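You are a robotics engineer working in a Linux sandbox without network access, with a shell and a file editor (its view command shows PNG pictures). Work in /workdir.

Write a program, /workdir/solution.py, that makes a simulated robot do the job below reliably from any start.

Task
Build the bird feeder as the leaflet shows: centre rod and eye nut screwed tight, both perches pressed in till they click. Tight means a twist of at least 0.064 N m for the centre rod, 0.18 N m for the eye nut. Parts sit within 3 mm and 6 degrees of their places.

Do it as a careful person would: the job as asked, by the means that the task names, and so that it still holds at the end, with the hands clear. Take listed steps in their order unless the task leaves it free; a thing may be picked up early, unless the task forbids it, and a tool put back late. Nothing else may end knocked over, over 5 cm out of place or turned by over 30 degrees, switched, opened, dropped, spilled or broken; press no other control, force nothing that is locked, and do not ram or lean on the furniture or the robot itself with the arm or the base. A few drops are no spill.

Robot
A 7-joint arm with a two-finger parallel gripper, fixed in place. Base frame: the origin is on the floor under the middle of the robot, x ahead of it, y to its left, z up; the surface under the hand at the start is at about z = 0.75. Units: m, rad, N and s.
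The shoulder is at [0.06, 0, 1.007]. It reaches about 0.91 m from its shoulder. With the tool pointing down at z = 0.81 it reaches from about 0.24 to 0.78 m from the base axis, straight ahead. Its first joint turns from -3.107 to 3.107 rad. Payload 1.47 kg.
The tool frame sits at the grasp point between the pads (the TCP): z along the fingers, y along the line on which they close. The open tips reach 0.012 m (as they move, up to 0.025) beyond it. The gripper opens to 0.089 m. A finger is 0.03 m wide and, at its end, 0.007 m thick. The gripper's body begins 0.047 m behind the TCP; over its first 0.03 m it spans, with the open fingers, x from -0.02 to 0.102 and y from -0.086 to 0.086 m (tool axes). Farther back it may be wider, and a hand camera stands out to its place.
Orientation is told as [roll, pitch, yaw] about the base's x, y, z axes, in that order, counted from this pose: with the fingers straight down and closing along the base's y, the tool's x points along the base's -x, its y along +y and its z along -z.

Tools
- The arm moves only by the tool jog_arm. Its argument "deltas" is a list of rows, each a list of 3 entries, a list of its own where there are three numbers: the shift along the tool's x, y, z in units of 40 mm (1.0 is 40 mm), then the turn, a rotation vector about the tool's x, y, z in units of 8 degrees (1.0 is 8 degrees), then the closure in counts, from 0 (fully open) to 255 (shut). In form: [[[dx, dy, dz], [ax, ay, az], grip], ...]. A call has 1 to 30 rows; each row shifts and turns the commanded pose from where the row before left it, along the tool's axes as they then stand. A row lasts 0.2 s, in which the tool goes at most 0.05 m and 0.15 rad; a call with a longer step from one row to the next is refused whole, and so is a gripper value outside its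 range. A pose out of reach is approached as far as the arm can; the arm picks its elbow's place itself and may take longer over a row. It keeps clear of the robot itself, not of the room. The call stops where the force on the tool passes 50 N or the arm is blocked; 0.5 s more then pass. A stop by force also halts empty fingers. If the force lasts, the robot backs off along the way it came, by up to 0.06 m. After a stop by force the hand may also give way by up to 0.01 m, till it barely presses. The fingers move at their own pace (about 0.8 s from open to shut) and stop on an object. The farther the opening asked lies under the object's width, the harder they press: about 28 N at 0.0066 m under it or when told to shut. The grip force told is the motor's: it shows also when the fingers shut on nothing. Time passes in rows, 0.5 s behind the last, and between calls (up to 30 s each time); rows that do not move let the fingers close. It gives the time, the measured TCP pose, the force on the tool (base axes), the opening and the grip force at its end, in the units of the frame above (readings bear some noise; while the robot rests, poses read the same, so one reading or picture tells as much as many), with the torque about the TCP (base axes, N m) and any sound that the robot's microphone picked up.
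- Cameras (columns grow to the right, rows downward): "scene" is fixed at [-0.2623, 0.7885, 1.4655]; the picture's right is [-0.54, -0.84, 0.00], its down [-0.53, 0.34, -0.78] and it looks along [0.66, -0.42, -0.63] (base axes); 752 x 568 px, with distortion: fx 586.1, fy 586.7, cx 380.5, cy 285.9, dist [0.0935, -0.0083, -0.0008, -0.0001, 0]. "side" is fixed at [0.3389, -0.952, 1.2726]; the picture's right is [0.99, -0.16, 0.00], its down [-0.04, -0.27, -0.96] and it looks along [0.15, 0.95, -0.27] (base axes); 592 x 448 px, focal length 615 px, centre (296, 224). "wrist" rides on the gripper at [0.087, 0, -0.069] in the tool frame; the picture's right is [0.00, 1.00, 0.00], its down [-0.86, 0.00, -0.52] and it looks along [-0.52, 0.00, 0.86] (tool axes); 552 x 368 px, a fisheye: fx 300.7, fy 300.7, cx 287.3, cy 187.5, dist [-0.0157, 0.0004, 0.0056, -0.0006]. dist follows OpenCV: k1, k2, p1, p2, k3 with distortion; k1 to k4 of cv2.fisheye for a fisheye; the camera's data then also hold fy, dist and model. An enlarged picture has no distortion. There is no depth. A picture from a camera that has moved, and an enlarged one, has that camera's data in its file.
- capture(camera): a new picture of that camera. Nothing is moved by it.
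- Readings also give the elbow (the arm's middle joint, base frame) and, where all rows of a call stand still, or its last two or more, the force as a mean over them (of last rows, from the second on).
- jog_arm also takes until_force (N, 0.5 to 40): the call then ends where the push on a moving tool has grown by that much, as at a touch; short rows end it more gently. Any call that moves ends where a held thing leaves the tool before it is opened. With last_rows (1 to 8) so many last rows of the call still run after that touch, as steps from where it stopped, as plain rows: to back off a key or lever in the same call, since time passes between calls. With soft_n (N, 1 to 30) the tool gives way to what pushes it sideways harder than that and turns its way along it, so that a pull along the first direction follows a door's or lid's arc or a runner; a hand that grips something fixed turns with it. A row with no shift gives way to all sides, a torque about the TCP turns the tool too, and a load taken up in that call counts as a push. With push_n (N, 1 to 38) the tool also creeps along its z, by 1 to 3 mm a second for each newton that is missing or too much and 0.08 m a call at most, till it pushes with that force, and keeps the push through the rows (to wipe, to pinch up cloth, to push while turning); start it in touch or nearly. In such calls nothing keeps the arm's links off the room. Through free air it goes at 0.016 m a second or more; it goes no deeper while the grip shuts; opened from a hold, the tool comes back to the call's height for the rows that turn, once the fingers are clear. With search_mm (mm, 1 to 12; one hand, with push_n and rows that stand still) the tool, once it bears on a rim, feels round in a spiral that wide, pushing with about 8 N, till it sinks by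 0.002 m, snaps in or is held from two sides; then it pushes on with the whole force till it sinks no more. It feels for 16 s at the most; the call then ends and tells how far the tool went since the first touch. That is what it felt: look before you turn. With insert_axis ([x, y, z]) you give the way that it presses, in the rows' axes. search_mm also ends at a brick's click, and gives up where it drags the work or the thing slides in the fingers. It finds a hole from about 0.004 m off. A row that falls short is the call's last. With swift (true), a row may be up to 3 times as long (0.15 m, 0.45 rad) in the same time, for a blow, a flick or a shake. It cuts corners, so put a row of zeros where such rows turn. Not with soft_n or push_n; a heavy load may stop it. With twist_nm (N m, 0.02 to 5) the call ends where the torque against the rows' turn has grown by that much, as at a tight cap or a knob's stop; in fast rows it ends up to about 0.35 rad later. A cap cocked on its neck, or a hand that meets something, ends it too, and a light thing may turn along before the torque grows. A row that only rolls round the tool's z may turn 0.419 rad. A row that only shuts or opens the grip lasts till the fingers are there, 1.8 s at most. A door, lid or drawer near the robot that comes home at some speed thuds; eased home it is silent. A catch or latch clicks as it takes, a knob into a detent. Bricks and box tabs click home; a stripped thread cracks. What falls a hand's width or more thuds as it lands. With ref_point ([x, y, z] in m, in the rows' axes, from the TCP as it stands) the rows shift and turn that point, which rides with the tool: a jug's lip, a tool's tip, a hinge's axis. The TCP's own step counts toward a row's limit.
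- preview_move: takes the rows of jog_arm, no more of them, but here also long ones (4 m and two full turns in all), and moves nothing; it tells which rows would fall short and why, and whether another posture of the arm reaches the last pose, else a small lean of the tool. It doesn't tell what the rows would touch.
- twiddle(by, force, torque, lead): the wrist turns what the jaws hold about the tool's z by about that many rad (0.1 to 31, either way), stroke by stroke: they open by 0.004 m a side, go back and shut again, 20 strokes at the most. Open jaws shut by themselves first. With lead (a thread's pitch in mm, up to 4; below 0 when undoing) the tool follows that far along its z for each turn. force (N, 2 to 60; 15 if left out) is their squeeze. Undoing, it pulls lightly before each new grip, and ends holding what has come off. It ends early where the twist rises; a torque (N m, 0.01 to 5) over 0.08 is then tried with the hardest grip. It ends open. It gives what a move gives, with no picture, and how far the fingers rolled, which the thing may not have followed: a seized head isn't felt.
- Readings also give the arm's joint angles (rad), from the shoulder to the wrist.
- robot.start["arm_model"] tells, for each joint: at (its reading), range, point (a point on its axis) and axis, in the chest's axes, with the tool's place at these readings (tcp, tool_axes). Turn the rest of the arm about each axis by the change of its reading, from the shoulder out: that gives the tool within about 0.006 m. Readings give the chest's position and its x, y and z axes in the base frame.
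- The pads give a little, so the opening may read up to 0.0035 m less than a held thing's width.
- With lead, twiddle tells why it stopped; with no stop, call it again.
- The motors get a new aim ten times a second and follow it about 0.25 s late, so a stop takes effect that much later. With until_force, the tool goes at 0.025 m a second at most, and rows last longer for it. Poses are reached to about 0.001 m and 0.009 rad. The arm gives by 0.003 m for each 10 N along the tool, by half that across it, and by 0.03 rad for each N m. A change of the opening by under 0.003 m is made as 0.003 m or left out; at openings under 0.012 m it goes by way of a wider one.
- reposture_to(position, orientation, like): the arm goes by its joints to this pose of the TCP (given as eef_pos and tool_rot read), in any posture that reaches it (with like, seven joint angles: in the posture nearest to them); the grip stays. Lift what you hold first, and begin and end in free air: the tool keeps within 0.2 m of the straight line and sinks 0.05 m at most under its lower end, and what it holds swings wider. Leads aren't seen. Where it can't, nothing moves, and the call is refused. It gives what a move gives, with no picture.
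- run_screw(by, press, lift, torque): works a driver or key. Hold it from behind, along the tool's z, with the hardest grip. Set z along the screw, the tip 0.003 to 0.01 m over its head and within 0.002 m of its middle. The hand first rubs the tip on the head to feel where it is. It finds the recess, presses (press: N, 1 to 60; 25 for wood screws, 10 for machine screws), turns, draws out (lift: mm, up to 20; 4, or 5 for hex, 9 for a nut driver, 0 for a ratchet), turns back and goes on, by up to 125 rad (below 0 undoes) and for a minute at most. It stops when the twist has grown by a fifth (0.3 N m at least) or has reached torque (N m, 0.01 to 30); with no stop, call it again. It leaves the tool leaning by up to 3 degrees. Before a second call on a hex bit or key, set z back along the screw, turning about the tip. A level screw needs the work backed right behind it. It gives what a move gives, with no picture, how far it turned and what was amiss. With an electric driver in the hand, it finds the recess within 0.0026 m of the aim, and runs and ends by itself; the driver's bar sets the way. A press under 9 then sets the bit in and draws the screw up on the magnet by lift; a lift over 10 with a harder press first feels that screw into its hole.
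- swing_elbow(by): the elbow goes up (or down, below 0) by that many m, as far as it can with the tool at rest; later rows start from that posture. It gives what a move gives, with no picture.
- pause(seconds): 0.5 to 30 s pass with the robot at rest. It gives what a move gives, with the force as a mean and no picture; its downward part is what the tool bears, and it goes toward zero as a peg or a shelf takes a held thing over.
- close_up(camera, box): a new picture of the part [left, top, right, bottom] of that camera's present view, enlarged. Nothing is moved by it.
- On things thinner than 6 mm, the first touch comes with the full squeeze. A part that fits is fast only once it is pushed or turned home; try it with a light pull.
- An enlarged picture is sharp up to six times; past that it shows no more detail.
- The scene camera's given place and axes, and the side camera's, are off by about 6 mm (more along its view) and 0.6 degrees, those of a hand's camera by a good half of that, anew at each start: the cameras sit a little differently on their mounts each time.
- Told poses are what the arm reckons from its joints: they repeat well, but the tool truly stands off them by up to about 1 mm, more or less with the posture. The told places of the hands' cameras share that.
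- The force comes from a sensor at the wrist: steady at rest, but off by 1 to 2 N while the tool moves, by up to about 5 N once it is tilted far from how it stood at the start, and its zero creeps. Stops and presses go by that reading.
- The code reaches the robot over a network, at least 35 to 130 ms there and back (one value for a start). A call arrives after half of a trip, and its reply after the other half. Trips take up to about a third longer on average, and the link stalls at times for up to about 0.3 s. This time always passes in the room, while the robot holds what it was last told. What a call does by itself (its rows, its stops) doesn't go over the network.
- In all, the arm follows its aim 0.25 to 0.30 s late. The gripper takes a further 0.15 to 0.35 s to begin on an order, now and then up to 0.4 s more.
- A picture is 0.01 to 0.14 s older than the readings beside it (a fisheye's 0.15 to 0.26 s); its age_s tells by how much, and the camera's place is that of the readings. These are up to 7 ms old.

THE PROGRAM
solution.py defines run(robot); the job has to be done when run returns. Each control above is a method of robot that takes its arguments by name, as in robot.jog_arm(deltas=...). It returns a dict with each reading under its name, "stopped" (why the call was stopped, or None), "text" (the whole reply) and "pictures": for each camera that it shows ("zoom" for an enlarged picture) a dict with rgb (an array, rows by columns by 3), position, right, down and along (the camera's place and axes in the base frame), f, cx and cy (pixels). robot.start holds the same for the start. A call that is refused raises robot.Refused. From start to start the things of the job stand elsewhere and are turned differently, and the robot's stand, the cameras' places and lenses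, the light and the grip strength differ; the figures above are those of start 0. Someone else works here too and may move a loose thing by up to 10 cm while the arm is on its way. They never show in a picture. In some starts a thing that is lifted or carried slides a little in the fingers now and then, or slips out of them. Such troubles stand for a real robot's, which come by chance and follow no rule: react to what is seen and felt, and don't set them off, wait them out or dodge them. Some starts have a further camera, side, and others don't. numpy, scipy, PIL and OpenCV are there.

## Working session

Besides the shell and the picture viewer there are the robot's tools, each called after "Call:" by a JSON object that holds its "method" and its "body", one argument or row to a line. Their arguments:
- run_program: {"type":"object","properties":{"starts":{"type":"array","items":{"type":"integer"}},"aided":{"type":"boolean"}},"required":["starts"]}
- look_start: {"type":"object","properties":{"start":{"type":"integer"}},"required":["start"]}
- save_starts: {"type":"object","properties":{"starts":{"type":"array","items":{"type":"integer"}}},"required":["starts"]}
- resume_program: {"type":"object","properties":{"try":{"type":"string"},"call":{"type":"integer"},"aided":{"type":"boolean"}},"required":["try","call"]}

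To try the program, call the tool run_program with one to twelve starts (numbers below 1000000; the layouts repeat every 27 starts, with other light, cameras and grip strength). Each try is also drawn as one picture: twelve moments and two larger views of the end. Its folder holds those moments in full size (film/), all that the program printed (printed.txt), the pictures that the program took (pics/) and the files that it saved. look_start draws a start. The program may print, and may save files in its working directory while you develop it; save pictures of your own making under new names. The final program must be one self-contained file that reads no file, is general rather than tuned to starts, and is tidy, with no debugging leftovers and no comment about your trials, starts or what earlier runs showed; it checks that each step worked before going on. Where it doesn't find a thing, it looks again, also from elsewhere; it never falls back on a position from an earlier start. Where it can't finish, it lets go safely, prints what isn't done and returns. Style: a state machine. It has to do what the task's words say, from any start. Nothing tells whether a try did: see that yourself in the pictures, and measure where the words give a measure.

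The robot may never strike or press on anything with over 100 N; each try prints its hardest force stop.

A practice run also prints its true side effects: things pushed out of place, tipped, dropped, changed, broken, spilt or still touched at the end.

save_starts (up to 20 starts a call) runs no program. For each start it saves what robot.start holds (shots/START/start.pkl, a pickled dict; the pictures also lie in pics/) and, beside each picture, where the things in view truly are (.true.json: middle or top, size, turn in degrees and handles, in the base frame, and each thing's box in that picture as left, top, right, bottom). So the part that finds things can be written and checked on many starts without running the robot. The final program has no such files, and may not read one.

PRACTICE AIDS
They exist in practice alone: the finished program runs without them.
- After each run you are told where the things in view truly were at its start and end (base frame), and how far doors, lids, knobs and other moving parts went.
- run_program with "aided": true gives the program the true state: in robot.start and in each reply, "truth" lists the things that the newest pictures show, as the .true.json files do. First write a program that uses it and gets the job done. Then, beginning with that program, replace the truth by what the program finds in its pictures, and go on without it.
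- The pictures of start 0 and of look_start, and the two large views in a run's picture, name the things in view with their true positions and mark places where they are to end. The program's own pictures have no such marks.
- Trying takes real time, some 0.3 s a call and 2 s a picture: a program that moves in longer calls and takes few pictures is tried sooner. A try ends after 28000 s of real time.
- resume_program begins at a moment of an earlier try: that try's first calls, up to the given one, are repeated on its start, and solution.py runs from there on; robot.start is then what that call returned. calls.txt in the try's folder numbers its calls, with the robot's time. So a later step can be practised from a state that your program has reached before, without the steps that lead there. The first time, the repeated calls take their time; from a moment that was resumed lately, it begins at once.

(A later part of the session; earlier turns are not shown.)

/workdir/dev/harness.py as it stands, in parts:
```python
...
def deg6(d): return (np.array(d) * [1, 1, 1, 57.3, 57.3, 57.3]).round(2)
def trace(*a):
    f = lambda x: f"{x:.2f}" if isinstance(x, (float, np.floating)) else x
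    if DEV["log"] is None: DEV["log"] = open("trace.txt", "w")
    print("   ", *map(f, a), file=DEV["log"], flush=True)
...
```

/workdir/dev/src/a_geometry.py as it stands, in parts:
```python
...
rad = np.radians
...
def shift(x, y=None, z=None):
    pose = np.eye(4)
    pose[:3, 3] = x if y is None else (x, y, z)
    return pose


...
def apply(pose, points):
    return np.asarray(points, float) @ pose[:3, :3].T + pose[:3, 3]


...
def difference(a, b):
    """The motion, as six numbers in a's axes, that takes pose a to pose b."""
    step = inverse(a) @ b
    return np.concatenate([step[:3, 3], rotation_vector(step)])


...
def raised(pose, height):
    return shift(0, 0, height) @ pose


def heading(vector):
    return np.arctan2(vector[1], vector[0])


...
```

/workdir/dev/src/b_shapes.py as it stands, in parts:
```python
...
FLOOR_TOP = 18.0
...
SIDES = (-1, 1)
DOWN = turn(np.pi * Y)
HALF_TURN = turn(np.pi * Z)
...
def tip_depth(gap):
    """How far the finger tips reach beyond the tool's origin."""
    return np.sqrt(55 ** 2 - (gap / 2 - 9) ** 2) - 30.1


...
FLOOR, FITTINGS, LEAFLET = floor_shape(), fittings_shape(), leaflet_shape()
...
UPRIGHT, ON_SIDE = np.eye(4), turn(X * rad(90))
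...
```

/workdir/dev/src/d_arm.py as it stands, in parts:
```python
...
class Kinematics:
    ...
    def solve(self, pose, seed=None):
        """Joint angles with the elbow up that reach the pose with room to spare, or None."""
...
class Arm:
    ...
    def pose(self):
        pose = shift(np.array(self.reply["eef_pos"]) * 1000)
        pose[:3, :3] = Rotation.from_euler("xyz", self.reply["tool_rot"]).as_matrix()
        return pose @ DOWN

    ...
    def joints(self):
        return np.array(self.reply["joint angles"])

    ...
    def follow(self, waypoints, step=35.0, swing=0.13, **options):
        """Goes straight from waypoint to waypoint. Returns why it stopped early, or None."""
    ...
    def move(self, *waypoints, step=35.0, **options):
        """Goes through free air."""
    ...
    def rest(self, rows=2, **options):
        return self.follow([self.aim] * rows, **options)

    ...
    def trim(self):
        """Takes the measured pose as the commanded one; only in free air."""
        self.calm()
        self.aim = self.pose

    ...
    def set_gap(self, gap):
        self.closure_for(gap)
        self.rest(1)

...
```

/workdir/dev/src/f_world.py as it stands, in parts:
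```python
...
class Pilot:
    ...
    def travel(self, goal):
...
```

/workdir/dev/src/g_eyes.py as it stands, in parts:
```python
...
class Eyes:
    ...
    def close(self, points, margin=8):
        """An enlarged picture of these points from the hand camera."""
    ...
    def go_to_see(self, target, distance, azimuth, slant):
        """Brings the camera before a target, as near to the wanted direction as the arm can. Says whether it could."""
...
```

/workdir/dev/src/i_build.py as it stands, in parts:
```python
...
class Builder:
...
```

```bash
cd /workdir/dev; cat harness.py mk.py core.py sb.py slides.py sh.py t10.py
```

```text
# ---------------- development harness ----------------
import base64, io, pickle, zlib, os, traceback
np.set_printoptions(suppress=True, linewidth=200, precision=2)
DEV = {"calls": 0, "n": 0, "robot": None, "log": None, "b": None}
def deg6(d): return (np.array(d) * [1, 1, 1, 57.3, 57.3, 57.3]).round(2)
def trace(*a):
    f = lambda x: f"{x:.2f}" if isinstance(x, (float, np.floating)) else x
    if DEV["log"] is None: DEV["log"] = open("trace.txt", "w")
    print("   ", *map(f, a), file=DEV["log"], flush=True)
def show(views, shape, pose, others=()):
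    for v in views:
        im = v.rgb.copy()
        for u in Probes(shape, pose, v, others, 2).pixels: cv2.circle(im, tuple(int(round(a * 8)) for a in u), 7, (0, 255, 255), -1, cv2.LINE_AA, 3)
        DEV["n"] += 1; cv2.imwrite(f"show_{DEV['calls']:04d}_{DEV['n']:03d}.jpg", im[..., ::-1])
def true_in_hand(b, placed=False):
    if "truth" not in DEV: return ""
    pose = b.bench.pose(b.part) if placed else b.arm.pose @ b.pilot.held
    c = apply(pose, b.part.shape.centre)
    word = {"first gable wall": "gable", "second gable wall": "gable", "first trough board": "trough", "second trough board": "trough"}.get(b.part.name, b.part.name.split()[-1])
    ts = [t for t in DEV["truth"] if word in t["name"]]
    if not ts: return "no truth"
    t = min(ts, key=lambda t: np.linalg.norm(np.array(t["centre"]) * 1000 - c))
    axes = b.bench.board if placed else b.arm.pose
    return f"TRUE {((np.array(t['centre']) * 1000 - c) @ axes[:3, :3]).round(1)} tilt {t.get('tilt')}/{np.degrees(angle_between(pose[:3, 2], Z)):.0f}"
class Proxy:
    def __init__(s, robot): s._r = robot; s.start = robot.start; s.Refused = robot.Refused
    def __getattr__(s, name):
        def call(**k):
            DEV["calls"] += 1
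            r = getattr(s._r, name)(**k)
            if "truth" in r and "pictures" in r and r["pictures"]: DEV["truth"] = r["truth"] + [t for t in DEV.get("truth", []) if not any(u["name"] == t["name"] for u in r["truth"])]
            with open("replies.txt", "a") as f: print(DEV["calls"], name, {a: b for a, b in k.items() if a != "deltas"}, len(k.get("deltas", [])), r["text"][:1500].replace("\n", " | "), file=f)
            return r
        return call
def _named():
    g = globals(); d = {}
    for n, v in list(g.items()):
        if isinstance(v, (Kind, Shape)): d[n] = v
        if isinstance(v, Kind): d[n + ".shape"] = v.shape
    d["robot"] = DEV["robot"]; return d
class P(pickle.Pickler):
    def persistent_id(s, o):
        if isinstance(o, type) and o.__name__ in globals() and globals()[o.__name__] is o: return "class:" + o.__name__
        return s.ids.get(id(o))
class U(pickle.Unpickler):
    def persistent_load(s, k): return globals()[k[6:]] if k.startswith("class:") else _named()[k]
View.__getstate__ = lambda s: {k: v for k, v in s.__dict__.items() if k not in ("smooth", "tones")}
def _set(s, d):
    s.__dict__.update(d); s.smooth = cv2.GaussianBlur(s.rgb.astype(np.float32), (0, 0), 0.8); s.tones = np.log(s.smooth + 25)
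View.__setstate__ = _set
def dump(o):
    f = io.BytesIO(); p = P(f); p.ids = {id(v): k for k, v in _named().items()}; p.dump(o); return zlib.compress(f.getvalue(), 1)
def load(data): return U(io.BytesIO(zlib.decompress(data))).load()
def on_state(b, state):
    name = state.__name__; part = b.part.name if b.part else ""
    trace(f"[{DEV['calls']}] t={b.arm.reply['clock']:.0f} {name} {part}")
    b.truth = DEV.get("truth")
    open(f"ck_{DEV['calls']:04d}_{name}.bin", "wb").write(dump((b, name, DEV["calls"])))
    if STOP and eval(STOP): raise SystemExit
def run(robot):
    DEV["robot"] = Proxy(robot)
    if RESUME:
        b, name, DEV["calls"] = load(base64.b64decode(RESUME)); state = getattr(b, START or name)
        for part, fresh in zip(b.bench.parts, kit()): part.place, part.entry, part.release = fresh.place, fresh.entry, fresh.release
        if "patch" in globals(): patch(b)
    else:
        b = Builder(DEV["robot"]); state = b.find_board
    try:
        if hasattr(b, "work"): b.work(state)
        else:
            while state: on_state(b, state); state = state()
    except SystemExit: pass
    except Exception: trace(traceback.format_exc()[-1200:]); print("CRASH")
    trace("end", b.arm.reply["clock"])
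#!/usr/bin/env python
"""mk.py [--resume run:call[:state]] [--stop expr] [--start state] [extra.py ...] -> dev solution.py"""
import argparse,glob,base64,py_compile
ap=argparse.ArgumentParser(); ap.add_argument('--resume'); ap.add_argument('--stop',default=''); ap.add_argument('--start',default=''); ap.add_argument('extra',nargs='*'); a=ap.parse_args()
s=''.join(open(f).read() for f in sorted(glob.glob('/workdir/dev/src/*.py')))+open('/workdir/dev/harness.py').read()+''.join(open(f).read() for f in a.extra)
r=''
if a.resume:
    run,call,*st=a.resume.split(':'); f=sorted(glob.glob(f'/workdir/runs/{run}*/ck_{int(call):04d}_{st[0] if st else "*"}.bin')); print(f); r=base64.b64encode(open(f[0],'rb').read()).decode()
open('/workdir/solution.py','w').write(s+f'\nSTOP={a.stop!r}\nSTART={a.start!r}\nRESUME={r!r}\n'); py_compile.compile('/workdir/solution.py',doraise=True)
import glob,os
_d=os.path.dirname(os.path.abspath(__file__))
for _f in sorted(glob.glob(_d+'/src/*.py')):
    exec(compile(open(_f).read(),_f,'exec'))
exec(open(_d+'/harness.py').read())
def trace(*a): print('   ',*a)
def show(*a): pass
def ck(run,call,st='*'): return load(open(sorted(glob.glob(f'/workdir/runs/{run}*/ck_{call:04d}_{st}.bin'))[0],'rb').read())[0]
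import pickle,json,time,sys
from mont import mont
np.set_printoptions(suppress=True,linewidth=160,precision=2)
def draw(view,items,others=(),k=1,im=None,col=(0,255,255)):
    im=cv2.resize(view.rgb,None,fx=k,fy=k,interpolation=cv2.INTER_CUBIC) if im is None else im
    for sh,T in items:
        pr=Probes(sh,T,view,others,2)
        for u in pr.pixels: cv2.circle(im,tuple(int(round(((a+0.5)*k-0.5)*8)) for a in u),7,col,-1,cv2.LINE_AA,3)
    return im
def truth(i):
    T={}
    for f in glob.glob(f'/workdir/shots/{i%27}/pics/*.true.json'):
        for x in json.load(open(f))['things']: T[(x['name'],tuple(x['centre']))]=x
    return list(T.values())
def trueboard(i):
    t=truth(i); rod=[x for x in t if 'rod' in x['name']][0]; pe=[x for x in t if 'perch' in x['name']][0]
    B=turn(Z*rad(pe['yaw'])); B[:3,3]=np.array(rod['centre'])*1000-B[:3,:3]@[-175,-105,0]; B[2,3]=762; return B
def startof(i): return pickle.load(open(f'/workdir/shots/{i}/start.pkl','rb'))
def deg6(d): return (np.array(d)*[1,1,1,57.3,57.3,57.3]).round(2)
def pfit(fn,p,obs,psig=2.0,its=4,tsig=(3,3,3,.025,.025,.025)):
    """obs: list of (views, pose)"""
    from scipy.optimize import least_squares
    p=np.array(p,float); Ts=[o[1] for o in obs]; n=len(p)
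    for it in range(its):
        data=[]; sh=fn(p); shs=[fn(p+0.01*e) for e in np.eye(n)]
        for k,(o,T) in enumerate(zip(obs,Ts)):
          for v in o[0]:
            pr=Probes(sh,T,v,(),14); of,w=pr.nearest([6,4,2,2,2,2,2,2][it]); eye=apply(inverse(T),v.eye); lines=sh.outline(eye)
            d=lines[:,1]-lines[:,0]; t=np.clip(((pr.points[:,None]-lines[:,0])*d).sum(2)/((d*d).sum(1)+1e-12),0,1)
            idx=np.linalg.norm(lines[:,0]+t[...,None]*d-pr.points[:,None],axis=2).argmin(1); t=t[np.arange(len(idx)),idx][:,None]
            pts=lambda L_:L_[idx,0]*(1-t)+L_[idx,1]*t
            Jp=np.array([((v.project(apply(T,pts(s.outline(eye))))-pr.pixels)*pr.across).sum(1)/0.01 for s in shs]).T
            data.append((k,of,w,pr.slopes,Jp))
        def res(x):
            return np.concatenate([np.sqrt(w)*(o-J@x[n+6*k:n+6+6*k]-Jp@x[:n]) for (k,o,w,J,Jp) in data]+[x[:n]/psig,x[n:]/np.tile(tsig,len(obs))])
        x=least_squares(res,np.zeros(n+6*len(obs)),loss='cauchy',f_scale=[2,1.5,.7,.7,.7,.7,.7,.7][it]).x
        p=p+x[:n]; Ts=[T@motion(x[n+6*k:n+6+6*k]) for k,T in enumerate(Ts)]
    print(fn.__name__,p.round(2),np.median(abs(res(x))).round(2))
    return p,Ts
import re,sys,glob
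for d in sorted(sum([glob.glob(f'/workdir/runs/{r}*') for r in sys.argv[1:]],[])):
    head=''; out=[]; last=None
    for l in open(d+'/trace.txt'):
        m=re.match(r'\s+\[(\d+)\] t=(\d+) (\w+) (.*)',l)
        if m: head=f'{m.group(1)} {m.group(3)} {m.group(4)}'
        elif re.search('SETBACK|GIVE UP|thud|crack|Error|NOTE',l):
            if (l,head.split()[1:])!=last: out.append(head+': '+l.strip()[:90])
            last=(l,head.split()[1:])
    print(d.split('/')[-1],l.strip(),*out,sep='\n   ')
import re,sys,glob,numpy as np
for d in sorted(sum([glob.glob(f'/workdir/runs/{r}*') for r in sys.argv[1:]],[])):
    part=''; last=None; out=[]
    for l in open(d+'/trace.txt'):
        m=re.match(r'\s+\[(\d+)\] t=\d+ (\w+) (.*)',l)
        if m: part=m.group(3); call=m.group(1)
        m=re.match(r'\s+(gripped|lifted|carried) .*TRUE \[(.*)\] tilt (\S+)/(\S+)',l)
        if m:
            v=np.array(m.group(2).split(),float)
            t=abs(float(m.group(3))-float(m.group(4))) if m.group(3)!='None' and 'perch' not in part else 0
            if np.abs(v).max()>2.2 or t>2.5: out.append(f'{call} {part} {m.group(1)} {v} tilt {m.group(3)}/{m.group(4)}')
    print(d.split('/')[-1],*out,sep='\n   ')
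"""sh.py run first last [size] [cols] -> /tmp/a.png montage of show_ pictures"""
import sys,glob
from PIL import Image
from mont import mont
fs=[f for r in sys.argv[1].split(',') for f in sorted(glob.glob(f'/workdir/runs/{r}*/show_*.jpg')) if int(sys.argv[2])<=int(f.split('show_')[1][:4])<=int(sys.argv[3])]
size=int(sys.argv[4]) if len(sys.argv)>4 else 400
mont([Image.open(f) for f in fs],int(sys.argv[5]) if len(sys.argv)>5 else 4,'/tmp/a.png',[f.split('show_')[1][:4] for f in fs],size); print(len(fs))
from core import *
from PIL import Image
def pads(gap,p=(16,6.3,0,0)):
    sh=Shape()
    for side in SIDES:
        sh.box(0,side*(gap/2+p[3]+p[1]/2),tip_depth(gap)+p[2]-39,2*p[0],p[1],39)
    return sh
ims=[]
for s in [2,4,6,7,8,9,10,11,12,13,14,15]:
    b=load(open(sorted(glob.glob(f'/workdir/runs/020_start{s}/ck_*_survey.bin'))[0],'rb').read())[0]
    st=startof(s); arm=Arm(type('R',(),{'start':st}))
    v=View(st['pictures']['wrist'],b.eyes.correction)
    sh=pads(arm.gap); rest=Shape(); rest.solids=hand_shape(round(arm.gap)).solids[2:12]
    seen=fit(sh,arm.pose,[v],(3,3,3,.01,.01,.01),[(rest,arm.pose)])
    print(s,round(arm.gap,1),round(seen.share,2),seen.length.round(),deg6(difference(arm.pose,seen.pose))[:3])
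    if s in (2,4):
        im=draw(v,[(sh,seen.pose)],[(rest,arm.pose)],k=4); c=(v.project(apply(arm.pose,(0,0,0)))*4).astype(int)
        ims.append(Image.fromarray(im[c[1]-250:c[1]+250,c[0]-750:c[0]+750]))
W=Image.new('RGB',(1500,1000)); [W.paste(im,(0,500*i)) for i,im in enumerate(ims)]; W.save('/tmp/a.png')
```

```bash
cd /workdir/dev; python t10.py; ls ../runs; python slides.py 020 | head -90
```

```text
2 88.8 0.63 149.0 [ 0.69  0.33 -2.44]
4 88.8 0.72 141.0 [ 2.45 -0.33 -3.67]
6 88.8 0.59 142.0 [ 3.58  0.11 -2.  ]
7 88.8 0.61 144.0 [ 1.46  1.47 -2.07]
8 88.8 0.68 138.0 [ 3.99 -0.34 -2.51]
9 88.8 0.63 138.0 [ 2.48  1.7  -2.96]
10 88.8 0.68 138.0 [ 3.02  0.75 -3.04]
11 88.9 0.7 140.0 [ 1.03 -0.51 -2.82]
12 88.8 0.67 146.0 [ 2.26 -0.39 -2.22]
13 88.9 0.66 133.0 [ 3.43 -0.89 -3.88]
14 88.8 0.62 149.0 [ 0.69  0.19 -1.65]
15 88.8 0.59 149.0 [ 0.74  0.78 -2.78]
018_start0
018_start1
018_start3
018_start5
019_start1
020_start10
020_start11
020_start12
020_start13
020_start14
020_start15
020_start2
020_start4
020_start6
020_start7
020_start8
020_start9
020_start10
   132 seed wedge gripped [0.6 0.3 2.6] tilt 0/1
   141 seed wedge carried [0.9 0.7 2.9] tilt 1/0
   390 first seed cup gripped [ 0.5 -0.5  2.9] tilt 0/1
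   400 first seed cup carried [-0.1  0.3  2.3] tilt 1/0
   427 second seed cup gripped [ 0.4 -0.2  2.9] tilt 0/1
   438 second seed cup carried [2.1 0.1 2.6] tilt 1/0
020_start11
   265 second gable wall carried [ 2.4 -0.1  7.8] tilt 6/0
   279 second gable wall carried [-3.2  0.4  4.2] tilt 2/0
   295 second gable wall carried [-4.3 -0.2  1.9] tilt 4/0
   308 second gable wall carried [-6.3 -0.1 -0.8] tilt 8/0
   321 second gable wall carried [-7.4 -0.1 -2.8] tilt 11/0
   334 second gable wall carried [-8.2  0.3 -3.6] tilt 12/0
020_start12
020_start13
   44 centre rod gripped [-0.5  0.2  2.9] tilt 0/0
   55 centre rod carried [-0.5  0.5  2.7] tilt 0/0
   168 first gable wall gripped [ 1.4 -0.4  2.3] tilt 1/0
   201 second gable wall gripped [ 1.7 -0.6  2.5] tilt 0/0
   236 first pane gripped [1.1 0.3 3.9] tilt 1/0
   246 first pane carried [1.1 0.5 3.1] tilt 0/0
   278 second pane gripped [ 0.5 -0.4  3.4] tilt 1/1
   291 second pane carried [-0.1 -0.   2.3] tilt 1/1
   331 first trough board carried [ 0.2 -1.   0.8] tilt 3/0
   359 second trough board gripped [-1.  -0.8  1. ] tilt 4/0
   370 second trough board carried [-0.2 -1.3  1.5] tilt 3/0
   394 first seed cup gripped [0.4 0.1 4.6] tilt 0/3
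   406 first seed cup carried [1.7 0.2 3.9] tilt 3/1
   419 first seed cup carried [ 1.  -0.4  4.8] tilt 3/0
   432 first seed cup carried [ 0.6 -0.1  4. ] tilt 3/0
   445 first seed cup carried [ 0.6 -0.1  4.8] tilt 3/0
   458 first seed cup carried [1.2 0.5 4.6] tilt 3/0
   471 first seed cup carried [0.5 0.1 4.4] tilt 3/0
   484 first seed cup carried [0.4 0.2 4.9] tilt 3/0
020_start14
   419 first trough board carried [-2.6  0.1 -0.3] tilt 0/0
   457 second trough board carried [-2.5  0.1 -0.5] tilt 1/0
   517 first seed cup carried [-0.6 -0.9  0.4] tilt 178/0
   762 eye nut carried [-0.8  0.6 -1.3] tilt 5/0
020_start15
   168 seed wedge gripped [-1.3  0.3  6.1] tilt 92/9
   179 seed wedge carried [-0.7  0.4  5.6] tilt 90/0
   184 seed wedge carried [-0.9  0.5  6.6] tilt 90/0
   189 seed wedge carried [-0.9  0.   6.2] tilt 90/0
   194 seed wedge carried [-0.7  0.7  5.6] tilt 90/0
   199 seed wedge carried [-1.   0.2  6.1] tilt 90/0
   204 seed wedge carried [-0.8  0.6  5.5] tilt 90/0
020_start2
   146 seed wedge gripped [-2.5 -0.3  0.9] tilt 0/1
020_start4
   142 seed wedge gripped [ 3.4 -0.2  3. ] tilt 0/2
   151 seed wedge carried [3.4 1.2 2.3] tilt 2/0
   176 seed wedge carried [ 4.4  1.5 -0. ] tilt 3/0
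   226 first gable wall carried [-1.7 -0.7  4.7] tilt 7/0
   239 first gable wall carried [-3.8 -0.8  5. ] tilt 10/0
   253 first gable wall carried [-4.7 -1.3  4.4] tilt 12/0
   267 first gable wall carried [-5.2 -0.9  4.4] tilt 11/0
   281 first gable wall carried [-5.6 -0.9  4.2] tilt 12/0
   294 first gable wall carried [-6.8 -0.5  4. ] tilt 14/0
020_start6
020_start7
   231 second gable wall gripped [-3.4 -0.1 -1.9] tilt 0/0
   241 second gable wall carried [-3.1  0.6 -2.3] tilt 0/0
   255 second gable wall carried [-4.8  1.  -2.6] tilt 3/0
   268 second gable wall carried [-5.2  0.4 -2.6] tilt 3/0
   281 second gable wall carried [-6.   0.4 -2.6] tilt 4/0
   294 second gable wall carried [-6.   0.5 -2.6] tilt 5/0
   307 second gable wall carried [-5.7  0.9 -1.7] tilt 6/0
   320 second gable wall carried [-6.7  0.3 -2.5] tilt 6/0
020_start8
020_start9
   336 first trough board gripped [ 1.2 -0.1  0.6] tilt 3/0
   373 second trough board gripped [-1.1 -1.4 -0.3] tilt 3/0
   501 second seed cup carried [ 0.5 -0.1  1.5] tilt 180/0
   515 second seed cup carried [ 0.4 -0.2  0.9] tilt 180/0
   597 second perch carried [ 1.3  0.  -5.8] tilt 10/10
```

View /tmp/a.png

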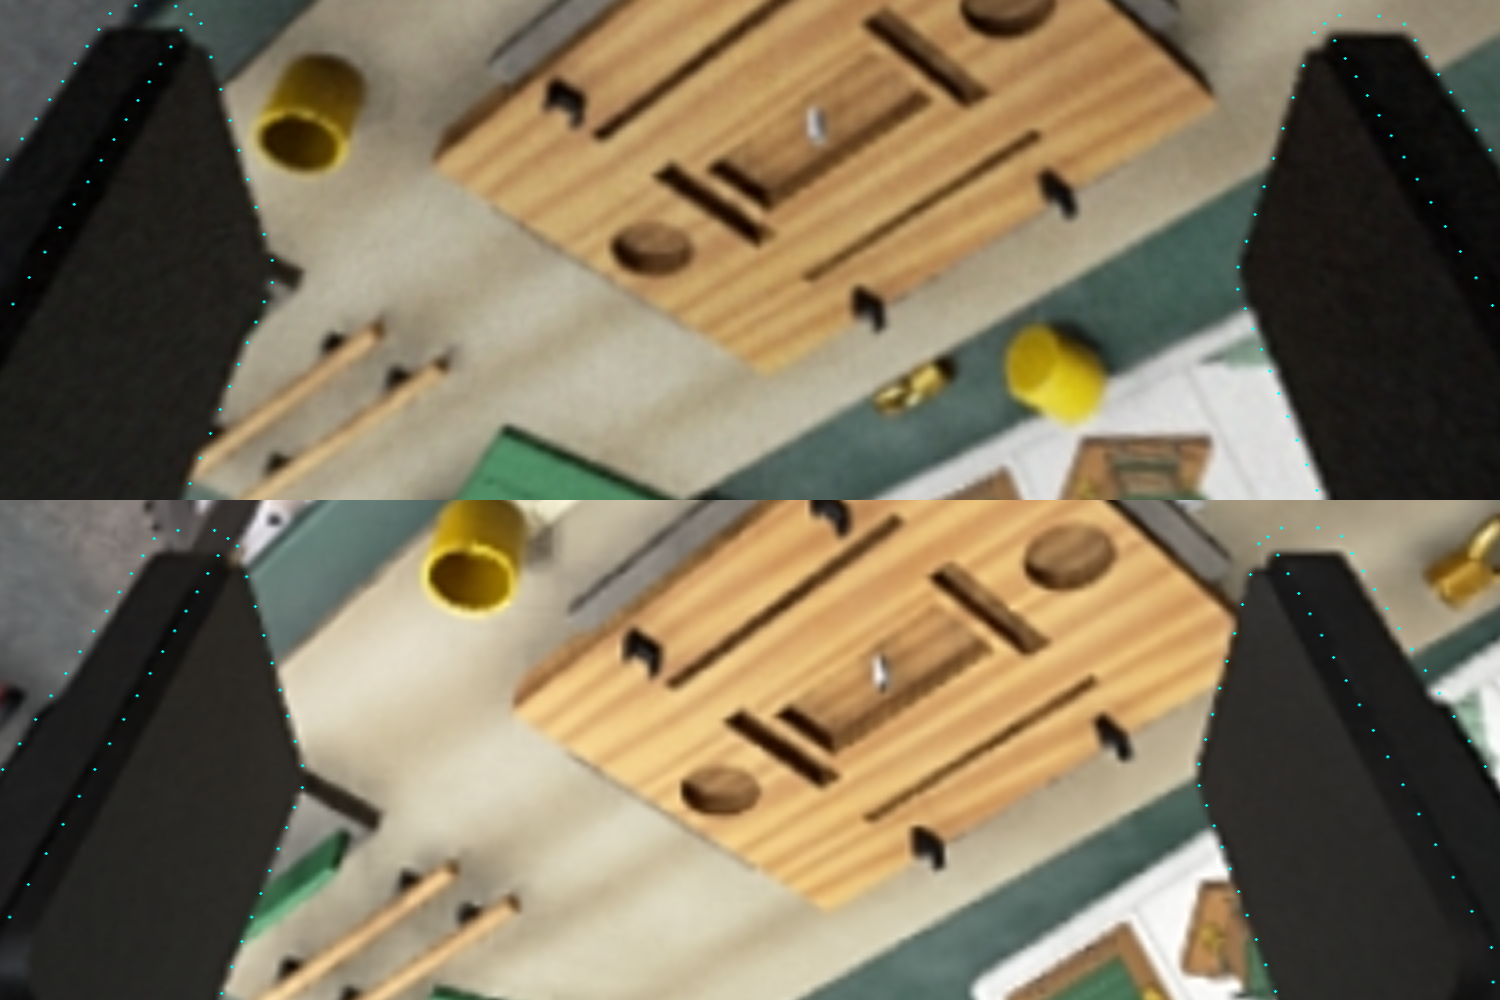

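```bash
cd /workdir/dev; cat > x3.py <<'EOF'

def calibrate(self):
    board, views = self.bench.board, []
    arm = self.arm
    way_round = 1 if self.arm.joints[6] < 0 else -1
    tools = []
    for azimuth, slant, dist in ((40, 31, 330), (40, 31, 175), (110, 10, 330), (130, 31, 175), (180, 25, 330), (220, 31, 175), (250, 42, 330), (310, 31, 175), (320, 15, 330), (320, 15, 450)):
        if self.eyes.go_to_see(apply(board, FLOOR_TOP * Z), dist, heading(board[:3, 3]) - way_round * rad(azimuth), rad(slant)):
            views.append(self.eyes.close(apply(board, FLOOR.corners), 14)); tools.append((azimuth, slant, dist, arm.pose, arm.reply["clock"]))
    self.cal = list(zip(views, tools))
    self.bench.board, miss = self.eyes.calibrate(views, board)
    trace("miss", miss, deg6(difference(UPRIGHT, self.eyes.correction)), self.bench.board[:3, 3])
    board = self.bench.board
    self.fingers = []
    self.eyes.go_to_see(apply(board, FLOOR_TOP * Z), 260, heading(board[:3, 3]) + np.pi, rad(31))
    for gap in (88.8, 40, 15):
        arm.set_gap(gap); arm.rest(2)
        pts = np.array([(x, s * (gap / 2 + y), tip_depth(gap) - z) for x in (-16, 16) for s in SIDES for y in (0, 7) for z in (0, 25)])
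        self.fingers.append((self.eyes.close(apply(arm.pose, pts), 12), arm.pose, arm.gap))
    arm.set_gap(0)
    self.touch = []
    for xy in ((92, 50), (-92, -50)):
        tool = board @ shift(*xy, FLOOR_TOP + 24.3) @ DOWN
        tool = tool if self.arm.kinematics.solve(tool) is not None and abs(self.arm.kinematics.solve(tool)[6]) < 1.6 else tool @ HALF_TURN
        self.pilot.travel(raised(tool, 8)); arm.trim()
        f0 = arm.force
        st = arm.follow([raised(tool, -6)], step=1, until_force=2)
        p1, f1 = arm.pose, arm.force
        arm.rest(2)
        trace("touch", st, p1[2, 3] - 24.3 - 18, f1 - f0, arm.pose[2, 3] - 24.3 - 18, arm.force - f0, arm.gap)
        self.touch.append((arm.pose, arm.force - f0))
        arm.move(raised(arm.aim, 15), step=6)
    return self.survey
Builder.calibrate = calibrate
EOF
./mk.py --stop "name=='survey'" x3.py; rm -rf ../runs/018* ../runs/019*
```

```text
(no output)
```

Call:
{"method": "run_program", "body": {
  "starts": [2,4,7,10,13,8,9,12],
  "aided": true
}}

```text
start 2: the program ran to its end; ended at 84 s after 63 calls; force stops 0; side effects: none; picture: runs/021_start2/film.png
truly, at the start (base frame, m): seed wedge middle [0.057, 0.665, 0.78], turned -140.0 degrees; gable wall middle [0.088, 0.619, 0.82], turned -45.0 degrees; clear pane middle [0.182, 0.656, 0.796], turned -45.0 degrees; trough board middle [0.449, 0.081, 0.78], turned -45.0 degrees; seed cup middle [0.322, 0.195, 0.778], turned -165.0 degrees; gable wall middle [0.145, 0.562, 0.82], turned 135.0 degrees; clear pane middle [0.211, 0.684, 0.796], turned -45.0 degrees; trough board middle [0.477, 0.11, 0.78], turned -45.0 degrees; seed cup middle [0.502, 0.506, 0.766], turned 139.0 degrees; feeder roof middle [0.649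, 0.266, 0.79], turned 51.0 degrees; centre rod middle [0.134, 0.438, 0.835], turned -45.0 degrees; perch middle [0.52, 0.138, 0.775], turned -45.0 degrees; perch middle [0.545, 0.163, 0.775], turned -45.0 degrees; eye nut middle [0.525, 0.441, 0.758], turned 55.0 degrees; feeder floor middle [0.332, 0.389, 0.778], turned -45.0 degrees; feeder project board middle [0.329, 0.385, 0.764], turned -45.0 degrees
truly, at the end (base frame, m): seed wedge middle [0.057, 0.665, 0.78], turned -140.0 degrees; gable wall middle [0.088, 0.619, 0.82], turned -45.0 degrees; clear pane middle [0.182, 0.656, 0.796], turned -45.0 degrees; trough board middle [0.449, 0.081, 0.78], turned -45.0 degrees; seed cup middle [0.322, 0.195, 0.778], turned -165.0 degrees; gable wall middle [0.145, 0.562, 0.82], turned 135.0 degrees; clear pane middle [0.211, 0.684, 0.796], turned -45.0 degrees; trough board middle [0.477, 0.11, 0.78], turned -45.0 degrees; seed cup middle [0.502, 0.506, 0.766], turned 139.0 degrees; feeder roof middle [0.649, 0.266, 0.79], turned 51.0 degrees; centre rod middle [0.134, 0.438, 0.835], turned -45.0 degrees; perch middle [0.52, 0.138, 0.775], turned -45.0 degrees; perch middle [0.545, 0.163, 0.775], turned -45.0 degrees; eye nut middle [0.525, 0.441, 0.758], turned 55.0 degrees; feeder project board middle [0.329, 0.385, 0.764], turned -45.0 degrees; feeder floor middle [0.332, 0.389, 0.778], turned -45.0 degrees

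start 4: the program ran to its end; ended at 92 s after 62 calls; force stops 0; side effects: none; picture: runs/021_start4/film.png
truly, at the start (base frame, m): seed wedge middle [0.175, 0.488, 0.78], turned -67.0 degrees; gable wall middle [0.23, 0.619, 0.82], turned -45.0 degrees; clear pane middle [0.324, 0.656, 0.796], turned -45.0 degrees; trough board middle [0.59, 0.081, 0.78], turned -45.0 degrees; seed cup middle [0.405, 0.234, 0.778], turned -13.0 degrees; gable wall middle [0.286, 0.562, 0.82], turned 135.0 degrees; clear pane middle [0.352, 0.684, 0.796], turned -45.0 degrees; trough board middle [0.619, 0.11, 0.78], turned -45.0 degrees; seed cup middle [0.593, -0.012, 0.766], turned -43.0 degrees; feeder roof middle [0.805, 0.22, 0.79], turned -114.0 degrees; centre rod middle [0.276, 0.438, 0.835], turned -45.0 degrees; perch middle [0.661, 0.138, 0.775], turned -45.0 degrees; perch middle [0.687, 0.163, 0.775], turned -45.0 degrees; eye nut middle [0.416, 0.622, 0.769], turned -146.0 degrees; feeder floor middle [0.474, 0.389, 0.778], turned -45.0 degrees; feeder project board middle [0.47, 0.385, 0.764], turned -45.0 degrees
truly, at the end (base frame, m): seed wedge middle [0.175, 0.488, 0.78], turned -67.0 degrees; gable wall middle [0.23, 0.619, 0.82], turned -45.0 degrees; clear pane middle [0.324, 0.656, 0.796], turned -45.0 degrees; trough board middle [0.59, 0.081, 0.78], turned -45.0 degrees; seed cup middle [0.405, 0.234, 0.778], turned -13.0 degrees; gable wall middle [0.286, 0.562, 0.82], turned 135.0 degrees; clear pane middle [0.352, 0.684, 0.796], turned -45.0 degrees; trough board middle [0.619, 0.11, 0.78], turned -45.0 degrees; seed cup middle [0.593, -0.012, 0.766], turned -43.0 degrees; feeder roof middle [0.805, 0.22, 0.79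], turned -114.0 degrees; centre rod middle [0.276, 0.438, 0.835], turned -45.0 degrees; perch middle [0.661, 0.138, 0.775], turned -45.0 degrees; perch middle [0.687, 0.163, 0.775], turned -45.0 degrees; eye nut middle [0.416, 0.622, 0.769], turned -146.0 degrees; feeder project board middle [0.47, 0.385, 0.764], turned -45.0 degrees; feeder floor middle [0.474, 0.389, 0.778], turned -45.0 degrees

start 7: the program ran to its end; ended at 90 s after 61 calls; force stops 0; side effects: none; picture: runs/021_start7/film.png
truly, at the start (base frame, m): seed wedge middle [0.28, 0.4, 0.78], turned 68.0 degrees; gable wall middle [0.194, 0.513, 0.82], turned -45.0 degrees; clear pane middle [0.289, 0.55, 0.796], turned -45.0 degrees; trough board middle [0.555, -0.025, 0.78], turned -45.0 degrees; seed cup middle [0.61, 0.313, 0.778], turned 93.0 degrees; gable wall middle [0.251, 0.456, 0.82], turned 135.0 degrees; clear pane middle [0.317, 0.578, 0.796], turned -45.0 degrees; trough board middle [0.583, 0.004, 0.78], turned -45.0 degrees; seed cup middle [0.527, 0.388, 0.778], turned 60.0 degrees; feeder roof middle [0.691, 0.153, 0.79], turned -45.0 degrees; centre rod middle [0.24, 0.332, 0.835], turned -45.0 degrees; perch middle [0.626, 0.032, 0.775], turned -45.0 degrees; perch middle [0.651, 0.057, 0.775], turned -45.0 degrees; eye nut middle [0.201, 0.303, 0.769], turned 28.0 degrees; feeder floor middle [0.438, 0.283, 0.778], turned -45.0 degrees; feeder project board middle [0.435, 0.279, 0.764], turned -45.0 degrees
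truly, at the end (base frame, m): seed wedge middle [0.28, 0.4, 0.78], turned 68.0 degrees; gable wall middle [0.194, 0.513, 0.82], turned -45.0 degrees; clear pane middle [0.289, 0.55, 0.796], turned -45.0 degrees; trough board middle [0.555, -0.025, 0.78], turned -45.0 degrees; seed cup middle [0.61, 0.313, 0.778], turned 93.0 degrees; gable wall middle [0.251, 0.456, 0.82], turned 135.0 degrees; clear pane middle [0.317, 0.578, 0.796], turned -45.0 degrees; trough board middle [0.583, 0.004, 0.78], turned -45.0 degrees; seed cup middle [0.527, 0.388, 0.778], turned 60.0 degrees; feeder roof middle [0.691, 0.153, 0.79], turned -45.0 degrees; centre rod middle [0.24, 0.332, 0.835], turned -45.0 degrees; perch middle [0.626, 0.032, 0.775], turned -45.0 degrees; perch middle [0.651, 0.057, 0.775], turned -45.0 degrees; eye nut middle [0.201, 0.303, 0.769], turned 28.0 degrees; feeder project board middle [0.435, 0.279, 0.764], turned -45.0 degrees; feeder floor middle [0.438, 0.283, 0.778], turned -45.0 degrees

start 10: the program ran to its end; ended at 91 s after 64 calls; force stops 0; side effects: none; picture: runs/021_start10/film.png
truly, at the start (base frame, m): seed wedge middle [0.282, 0.22, 0.78], turned -102.0 degrees; gable wall middle [0.159, 0.548, 0.82], turned -45.0 degrees; clear pane middle [0.253, 0.585, 0.796], turned -45.0 degrees; trough board middle [0.52, 0.011, 0.78], turned -45.0 degrees; seed cup middle [0.577, 0.334, 0.778], turned 99.0 degrees; gable wall middle [0.216, 0.491, 0.82], turned 135.0 degrees; clear pane middle [0.281, 0.614, 0.796], turned -45.0 degrees; trough board middle [0.548, 0.039, 0.78], turned -45.0 degrees; seed cup middle [0.394, 0.104, 0.778], turned 4.0 degrees; feeder roof middle [0.655, 0.189, 0.79],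 turned -45.0 degrees; centre rod middle [0.205, 0.368, 0.835], turned -45.0 degrees; perch middle [0.59, 0.067, 0.775], turned -45.0 degrees; perch middle [0.616, 0.093, 0.775], turned -45.0 degrees; eye nut middle [0.232, 0.425, 0.769], turned 28.0 degrees; feeder floor middle [0.403, 0.318, 0.778], turned -45.0 degrees; feeder project board middle [0.4, 0.315, 0.764], turned -45.0 degrees
truly, at the end (base frame, m): seed wedge middle [0.282, 0.22, 0.78], turned -102.0 degrees; gable wall middle [0.159, 0.548, 0.82], turned -45.0 degrees; clear pane middle [0.253, 0.585, 0.796], turned -45.0 degrees; trough board middle [0.52, 0.011, 0.78], turned -45.0 degrees; seed cup middle [0.577, 0.334, 0.778], turned 99.0 degrees; gable wall middle [0.216, 0.491, 0.82], turned 135.0 degrees; clear pane middle [0.281, 0.614, 0.796], turned -45.0 degrees; trough board middle [0.548, 0.039, 0.78], turned -45.0 degrees; seed cup middle [0.394, 0.104, 0.778], turned 4.0 degrees; feeder roof middle [0.655, 0.189, 0.79], turned -45.0 degrees; centre rod middle [0.205, 0.368, 0.835], turned -45.0 degrees; perch middle [0.59, 0.067, 0.775], turned -45.0 degrees; perch middle [0.616, 0.093, 0.775], turned -45.0 degrees; eye nut middle [0.232, 0.425, 0.769], turned 28.0 degrees; feeder project board middle [0.4, 0.315, 0.764], turned -45.0 degrees; feeder floor middle [0.403, 0.318, 0.778], turned -45.0 degrees

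start 13: the program ran to its end; ended at 77 s after 60 calls; force stops 0; side effects: none; picture: runs/021_start13/film.png
truly, at the start (base frame, m): seed wedge middle [0.066, 0.476, 0.78], turned 149.0 degrees; gable wall middle [0.088, 0.619, 0.82], turned -45.0 degrees; clear pane middle [0.182, 0.656, 0.796], turned -45.0 degrees; trough board middle [0.449, 0.081, 0.78], turned -45.0 degrees; seed cup middle [0.282, 0.213, 0.778], turned -141.0 degrees; gable wall middle [0.145, 0.562, 0.82], turned 135.0 degrees; clear pane middle [0.211, 0.684, 0.796], turned -45.0 degrees; trough board middle [0.477, 0.11, 0.78], turned -45.0 degrees; seed cup middle [0.477, 0.445, 0.778], turned -42.0 degrees; feeder roof middle [0.663, 0.204, 0.787], turned -140.0 degrees; centre rod middle [0.134, 0.438, 0.835], turned -45.0 degrees; perch middle [0.52, 0.138, 0.775], turned -45.0 degrees; perch middle [0.545, 0.163, 0.775], turned -45.0 degrees; eye nut middle [0.286, 0.677, 0.765], turned 146.0 degrees; feeder floor middle [0.332, 0.389, 0.778], turned -45.0 degrees; feeder project board middle [0.329, 0.385, 0.764], turned -45.0 degrees
truly, at the end (base frame, m): seed wedge middle [0.066, 0.476, 0.78], turned 149.0 degrees; gable wall middle [0.088, 0.619, 0.82], turned -45.0 degrees; clear pane middle [0.182, 0.656, 0.796], turned -45.0 degrees; trough board middle [0.449, 0.081, 0.78], turned -45.0 degrees; seed cup middle [0.282, 0.213, 0.778], turned -141.0 degrees; gable wall middle [0.145, 0.562, 0.82], turned 135.0 degrees; clear pane middle [0.211, 0.684, 0.796], turned -45.0 degrees; trough board middle [0.477, 0.11, 0.78], turned -45.0 degrees; seed cup middle [0.477, 0.445, 0.778], turned -42.0 degrees; feeder roof middle [0.663,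 0.204, 0.787], turned -140.0 degrees; centre rod middle [0.134, 0.438, 0.835], turned -45.0 degrees; perch middle [0.52, 0.138, 0.775], turned -45.0 degrees; perch middle [0.545, 0.163, 0.775], turned -45.0 degrees; eye nut middle [0.286, 0.677, 0.765], turned 146.0 degrees; feeder project board middle [0.329, 0.385, 0.764], turned -45.0 degrees; feeder floor middle [0.332, 0.389, 0.778], turned -45.0 degrees

start 8: the program ran to its end; ended at 86 s after 61 calls; force stops 0; side effects: none; picture: runs/021_start8/film.png
truly, at the start (base frame, m): seed wedge middle [0.209, 0.361, 0.78], turned 143.0 degrees; gable wall middle [0.23, 0.548, 0.82], turned -45.0 degrees; clear pane middle [0.324, 0.585, 0.796], turned -45.0 degrees; trough board middle [0.59, 0.011, 0.78], turned -45.0 degrees; seed cup middle [0.458, 0.127, 0.778], turned 57.0 degrees; gable wall middle [0.286, 0.491, 0.82], turned 135.0 degrees; clear pane middle [0.352, 0.614, 0.796], turned -45.0 degrees; trough board middle [0.619, 0.039, 0.78], turned -45.0 degrees; seed cup middle [0.585, 0.426, 0.778], turned -20.0 degrees; feeder roof middle [0.726, 0.189, 0.79], turned -45.0 degrees; centre rod middle [0.276, 0.368, 0.835], turned -45.0 degrees; perch middle [0.661, 0.067, 0.775], turned -45.0 degrees; perch middle [0.687, 0.093, 0.775], turned -45.0 degrees; eye nut middle [0.411, 0.507, 0.769], turned 19.0 degrees
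truly, at the end (base frame, m): seed wedge middle [0.209, 0.361, 0.78], turned 143.0 degrees; gable wall middle [0.23, 0.548, 0.82], turned -45.0 degrees; clear pane middle [0.324, 0.585, 0.796], turned -45.0 degrees; trough board middle [0.59, 0.011, 0.78], turned -45.0 degrees; seed cup middle [0.458, 0.127, 0.778], turned 57.0 degrees; gable wall middle [0.286, 0.491, 0.82], turned 135.0 degrees; clear pane middle [0.352, 0.614, 0.796], turned -45.0 degrees; trough board middle [0.619, 0.039, 0.78], turned -45.0 degrees; seed cup middle [0.585, 0.426, 0.778], turned -20.0 degrees; feeder roof middle [0.726, 0.189, 0.79], turned -45.0 degrees; centre rod middle [0.276, 0.368, 0.835], turned -45.0 degrees; perch middle [0.661, 0.067, 0.775], turned -45.0 degrees; perch middle [0.687, 0.093, 0.775], turned -45.0 degrees; eye nut middle [0.411, 0.507, 0.769], turned 19.0 degrees; feeder project board middle [0.47, 0.315, 0.764], turned -45.0 degrees; feeder floor middle [0.474, 0.318, 0.778], turned -45.0 degrees

start 9: the program ran to its end; ended at 85 s after 63 calls; force stops 0; side effects: none; picture: runs/021_start9/film.png
truly, at the start (base frame, m): seed wedge middle [0.182, 0.395, 0.78], turned -60.0 degrees; gable wall middle [0.088, 0.689, 0.82], turned -45.0 degrees; clear pane middle [0.182, 0.727, 0.796], turned -45.0 degrees; trough board middle [0.449, 0.152, 0.78], turned -45.0 degrees; seed cup middle [0.221, 0.283, 0.766], turned -40.0 degrees; gable wall middle [0.145, 0.633, 0.82], turned 135.0 degrees; clear pane middle [0.211, 0.755, 0.796], turned -45.0 degrees; trough board middle [0.477, 0.18, 0.78], turned -45.0 degrees; seed cup middle [0.513, 0.403, 0.778], turned 56.0 degrees; feeder roof middle [0.672, 0.344, 0.784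], turned -55.0 degrees; centre rod middle [0.134, 0.509, 0.835], turned -45.0 degrees; perch middle [0.52, 0.209, 0.775], turned -45.0 degrees; perch middle [0.545, 0.234, 0.775], turned -45.0 degrees; eye nut middle [0.081, 0.503, 0.769], turned -62.0 degrees; feeder floor middle [0.332, 0.46, 0.778], turned -45.0 degrees; feeder project board middle [0.329, 0.456, 0.764], turned -45.0 degrees
truly, at the end (base frame, m): seed wedge middle [0.182, 0.395, 0.78], turned -60.0 degrees; gable wall middle [0.088, 0.689, 0.82], turned -45.0 degrees; clear pane middle [0.182, 0.727, 0.796], turned -45.0 degrees; trough board middle [0.449, 0.152, 0.78], turned -45.0 degrees; seed cup middle [0.221, 0.283, 0.766], turned -40.0 degrees; gable wall middle [0.145, 0.633, 0.82], turned 135.0 degrees; clear pane middle [0.211, 0.755, 0.796], turned -45.0 degrees; trough board middle [0.477, 0.18, 0.78], turned -45.0 degrees; seed cup middle [0.513, 0.403, 0.778], turned 56.0 degrees; feeder roof middle [0.672, 0.344, 0.784], turned -55.0 degrees; centre rod middle [0.134, 0.509, 0.835], turned -45.0 degrees; perch middle [0.52, 0.209, 0.775], turned -45.0 degrees; perch middle [0.545, 0.234, 0.775], turned -45.0 degrees; eye nut middle [0.081, 0.503, 0.769], turned -62.0 degrees; feeder project board middle [0.329, 0.456, 0.764], turned -45.0 degrees; feeder floor middle [0.332, 0.46, 0.778], turned -45.0 degrees

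start 12: the program ran to its end; ended at 90 s after 59 calls; force stops 0; side effects: none; picture: runs/021_start12/film.png
truly, at the start (base frame, m): seed wedge middle [0.322, 0.261, 0.78], turned 61.0 degrees; gable wall middle [0.45, 0.275, 0.82], turned -90.0 degrees; clear pane middle [0.543, 0.235, 0.796], turned -90.0 degrees; trough board middle [0.325, -0.36, 0.78], turned -90.0 degrees; seed cup middle [0.365, -0.222, 0.778], turned -143.0 degrees; gable wall middle [0.45, 0.195, 0.82], turned 90.0 degrees; clear pane middle [0.583, 0.235, 0.796], turned -90.0 degrees; trough board middle [0.365, -0.36, 0.78], turned -90.0 degrees; seed cup middle [0.321, 0.001, 0.778], turned -1.0 degrees; feeder roof middle [0.593, -0.376, 0.784], turned -101.0 degrees; centre rod middle [0.355, 0.115, 0.835], turned -90.0 degrees; perch middle [0.415, -0.37, 0.775], turned -90.0 degrees; perch middle [0.451, -0.37, 0.775], turned -90.0 degrees; eye nut middle [0.592, -0.166, 0.769], turned 10.0 degrees; feeder floor middle [0.46, -0.06, 0.778], turned -90.0 degrees; feeder project board middle [0.455, -0.06, 0.764], turned -90.0 degrees
truly, at the end (base frame, m): seed wedge middle [0.322, 0.261, 0.78], turned 61.0 degrees; gable wall middle [0.45, 0.275, 0.82], turned -90.0 degrees; clear pane middle [0.543, 0.235, 0.796], turned -90.0 degrees; trough board middle [0.325, -0.36, 0.78], turned -90.0 degrees; seed cup middle [0.365, -0.222, 0.778], turned -143.0 degrees; gable wall middle [0.45, 0.195, 0.82], turned 90.0 degrees; clear pane middle [0.583, 0.235, 0.796], turned -90.0 degrees; trough board middle [0.365, -0.36, 0.78], turned -90.0 degrees; seed cup middle [0.321, 0.001, 0.778], turned -1.0 degrees; feeder roof middle [0.593, -0.376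, 0.784], turned -101.0 degrees; centre rod middle [0.355, 0.115, 0.835], turned -90.0 degrees; perch middle [0.415, -0.37, 0.775], turned -90.0 degrees; perch middle [0.451, -0.37, 0.775], turned -90.0 degrees; eye nut middle [0.592, -0.166, 0.769], turned 10.0 degrees; feeder project board middle [0.455, -0.06, 0.764], turned -90.0 degrees; feeder floor middle [0.46, -0.06, 0.778], turned -90.0 degrees
```

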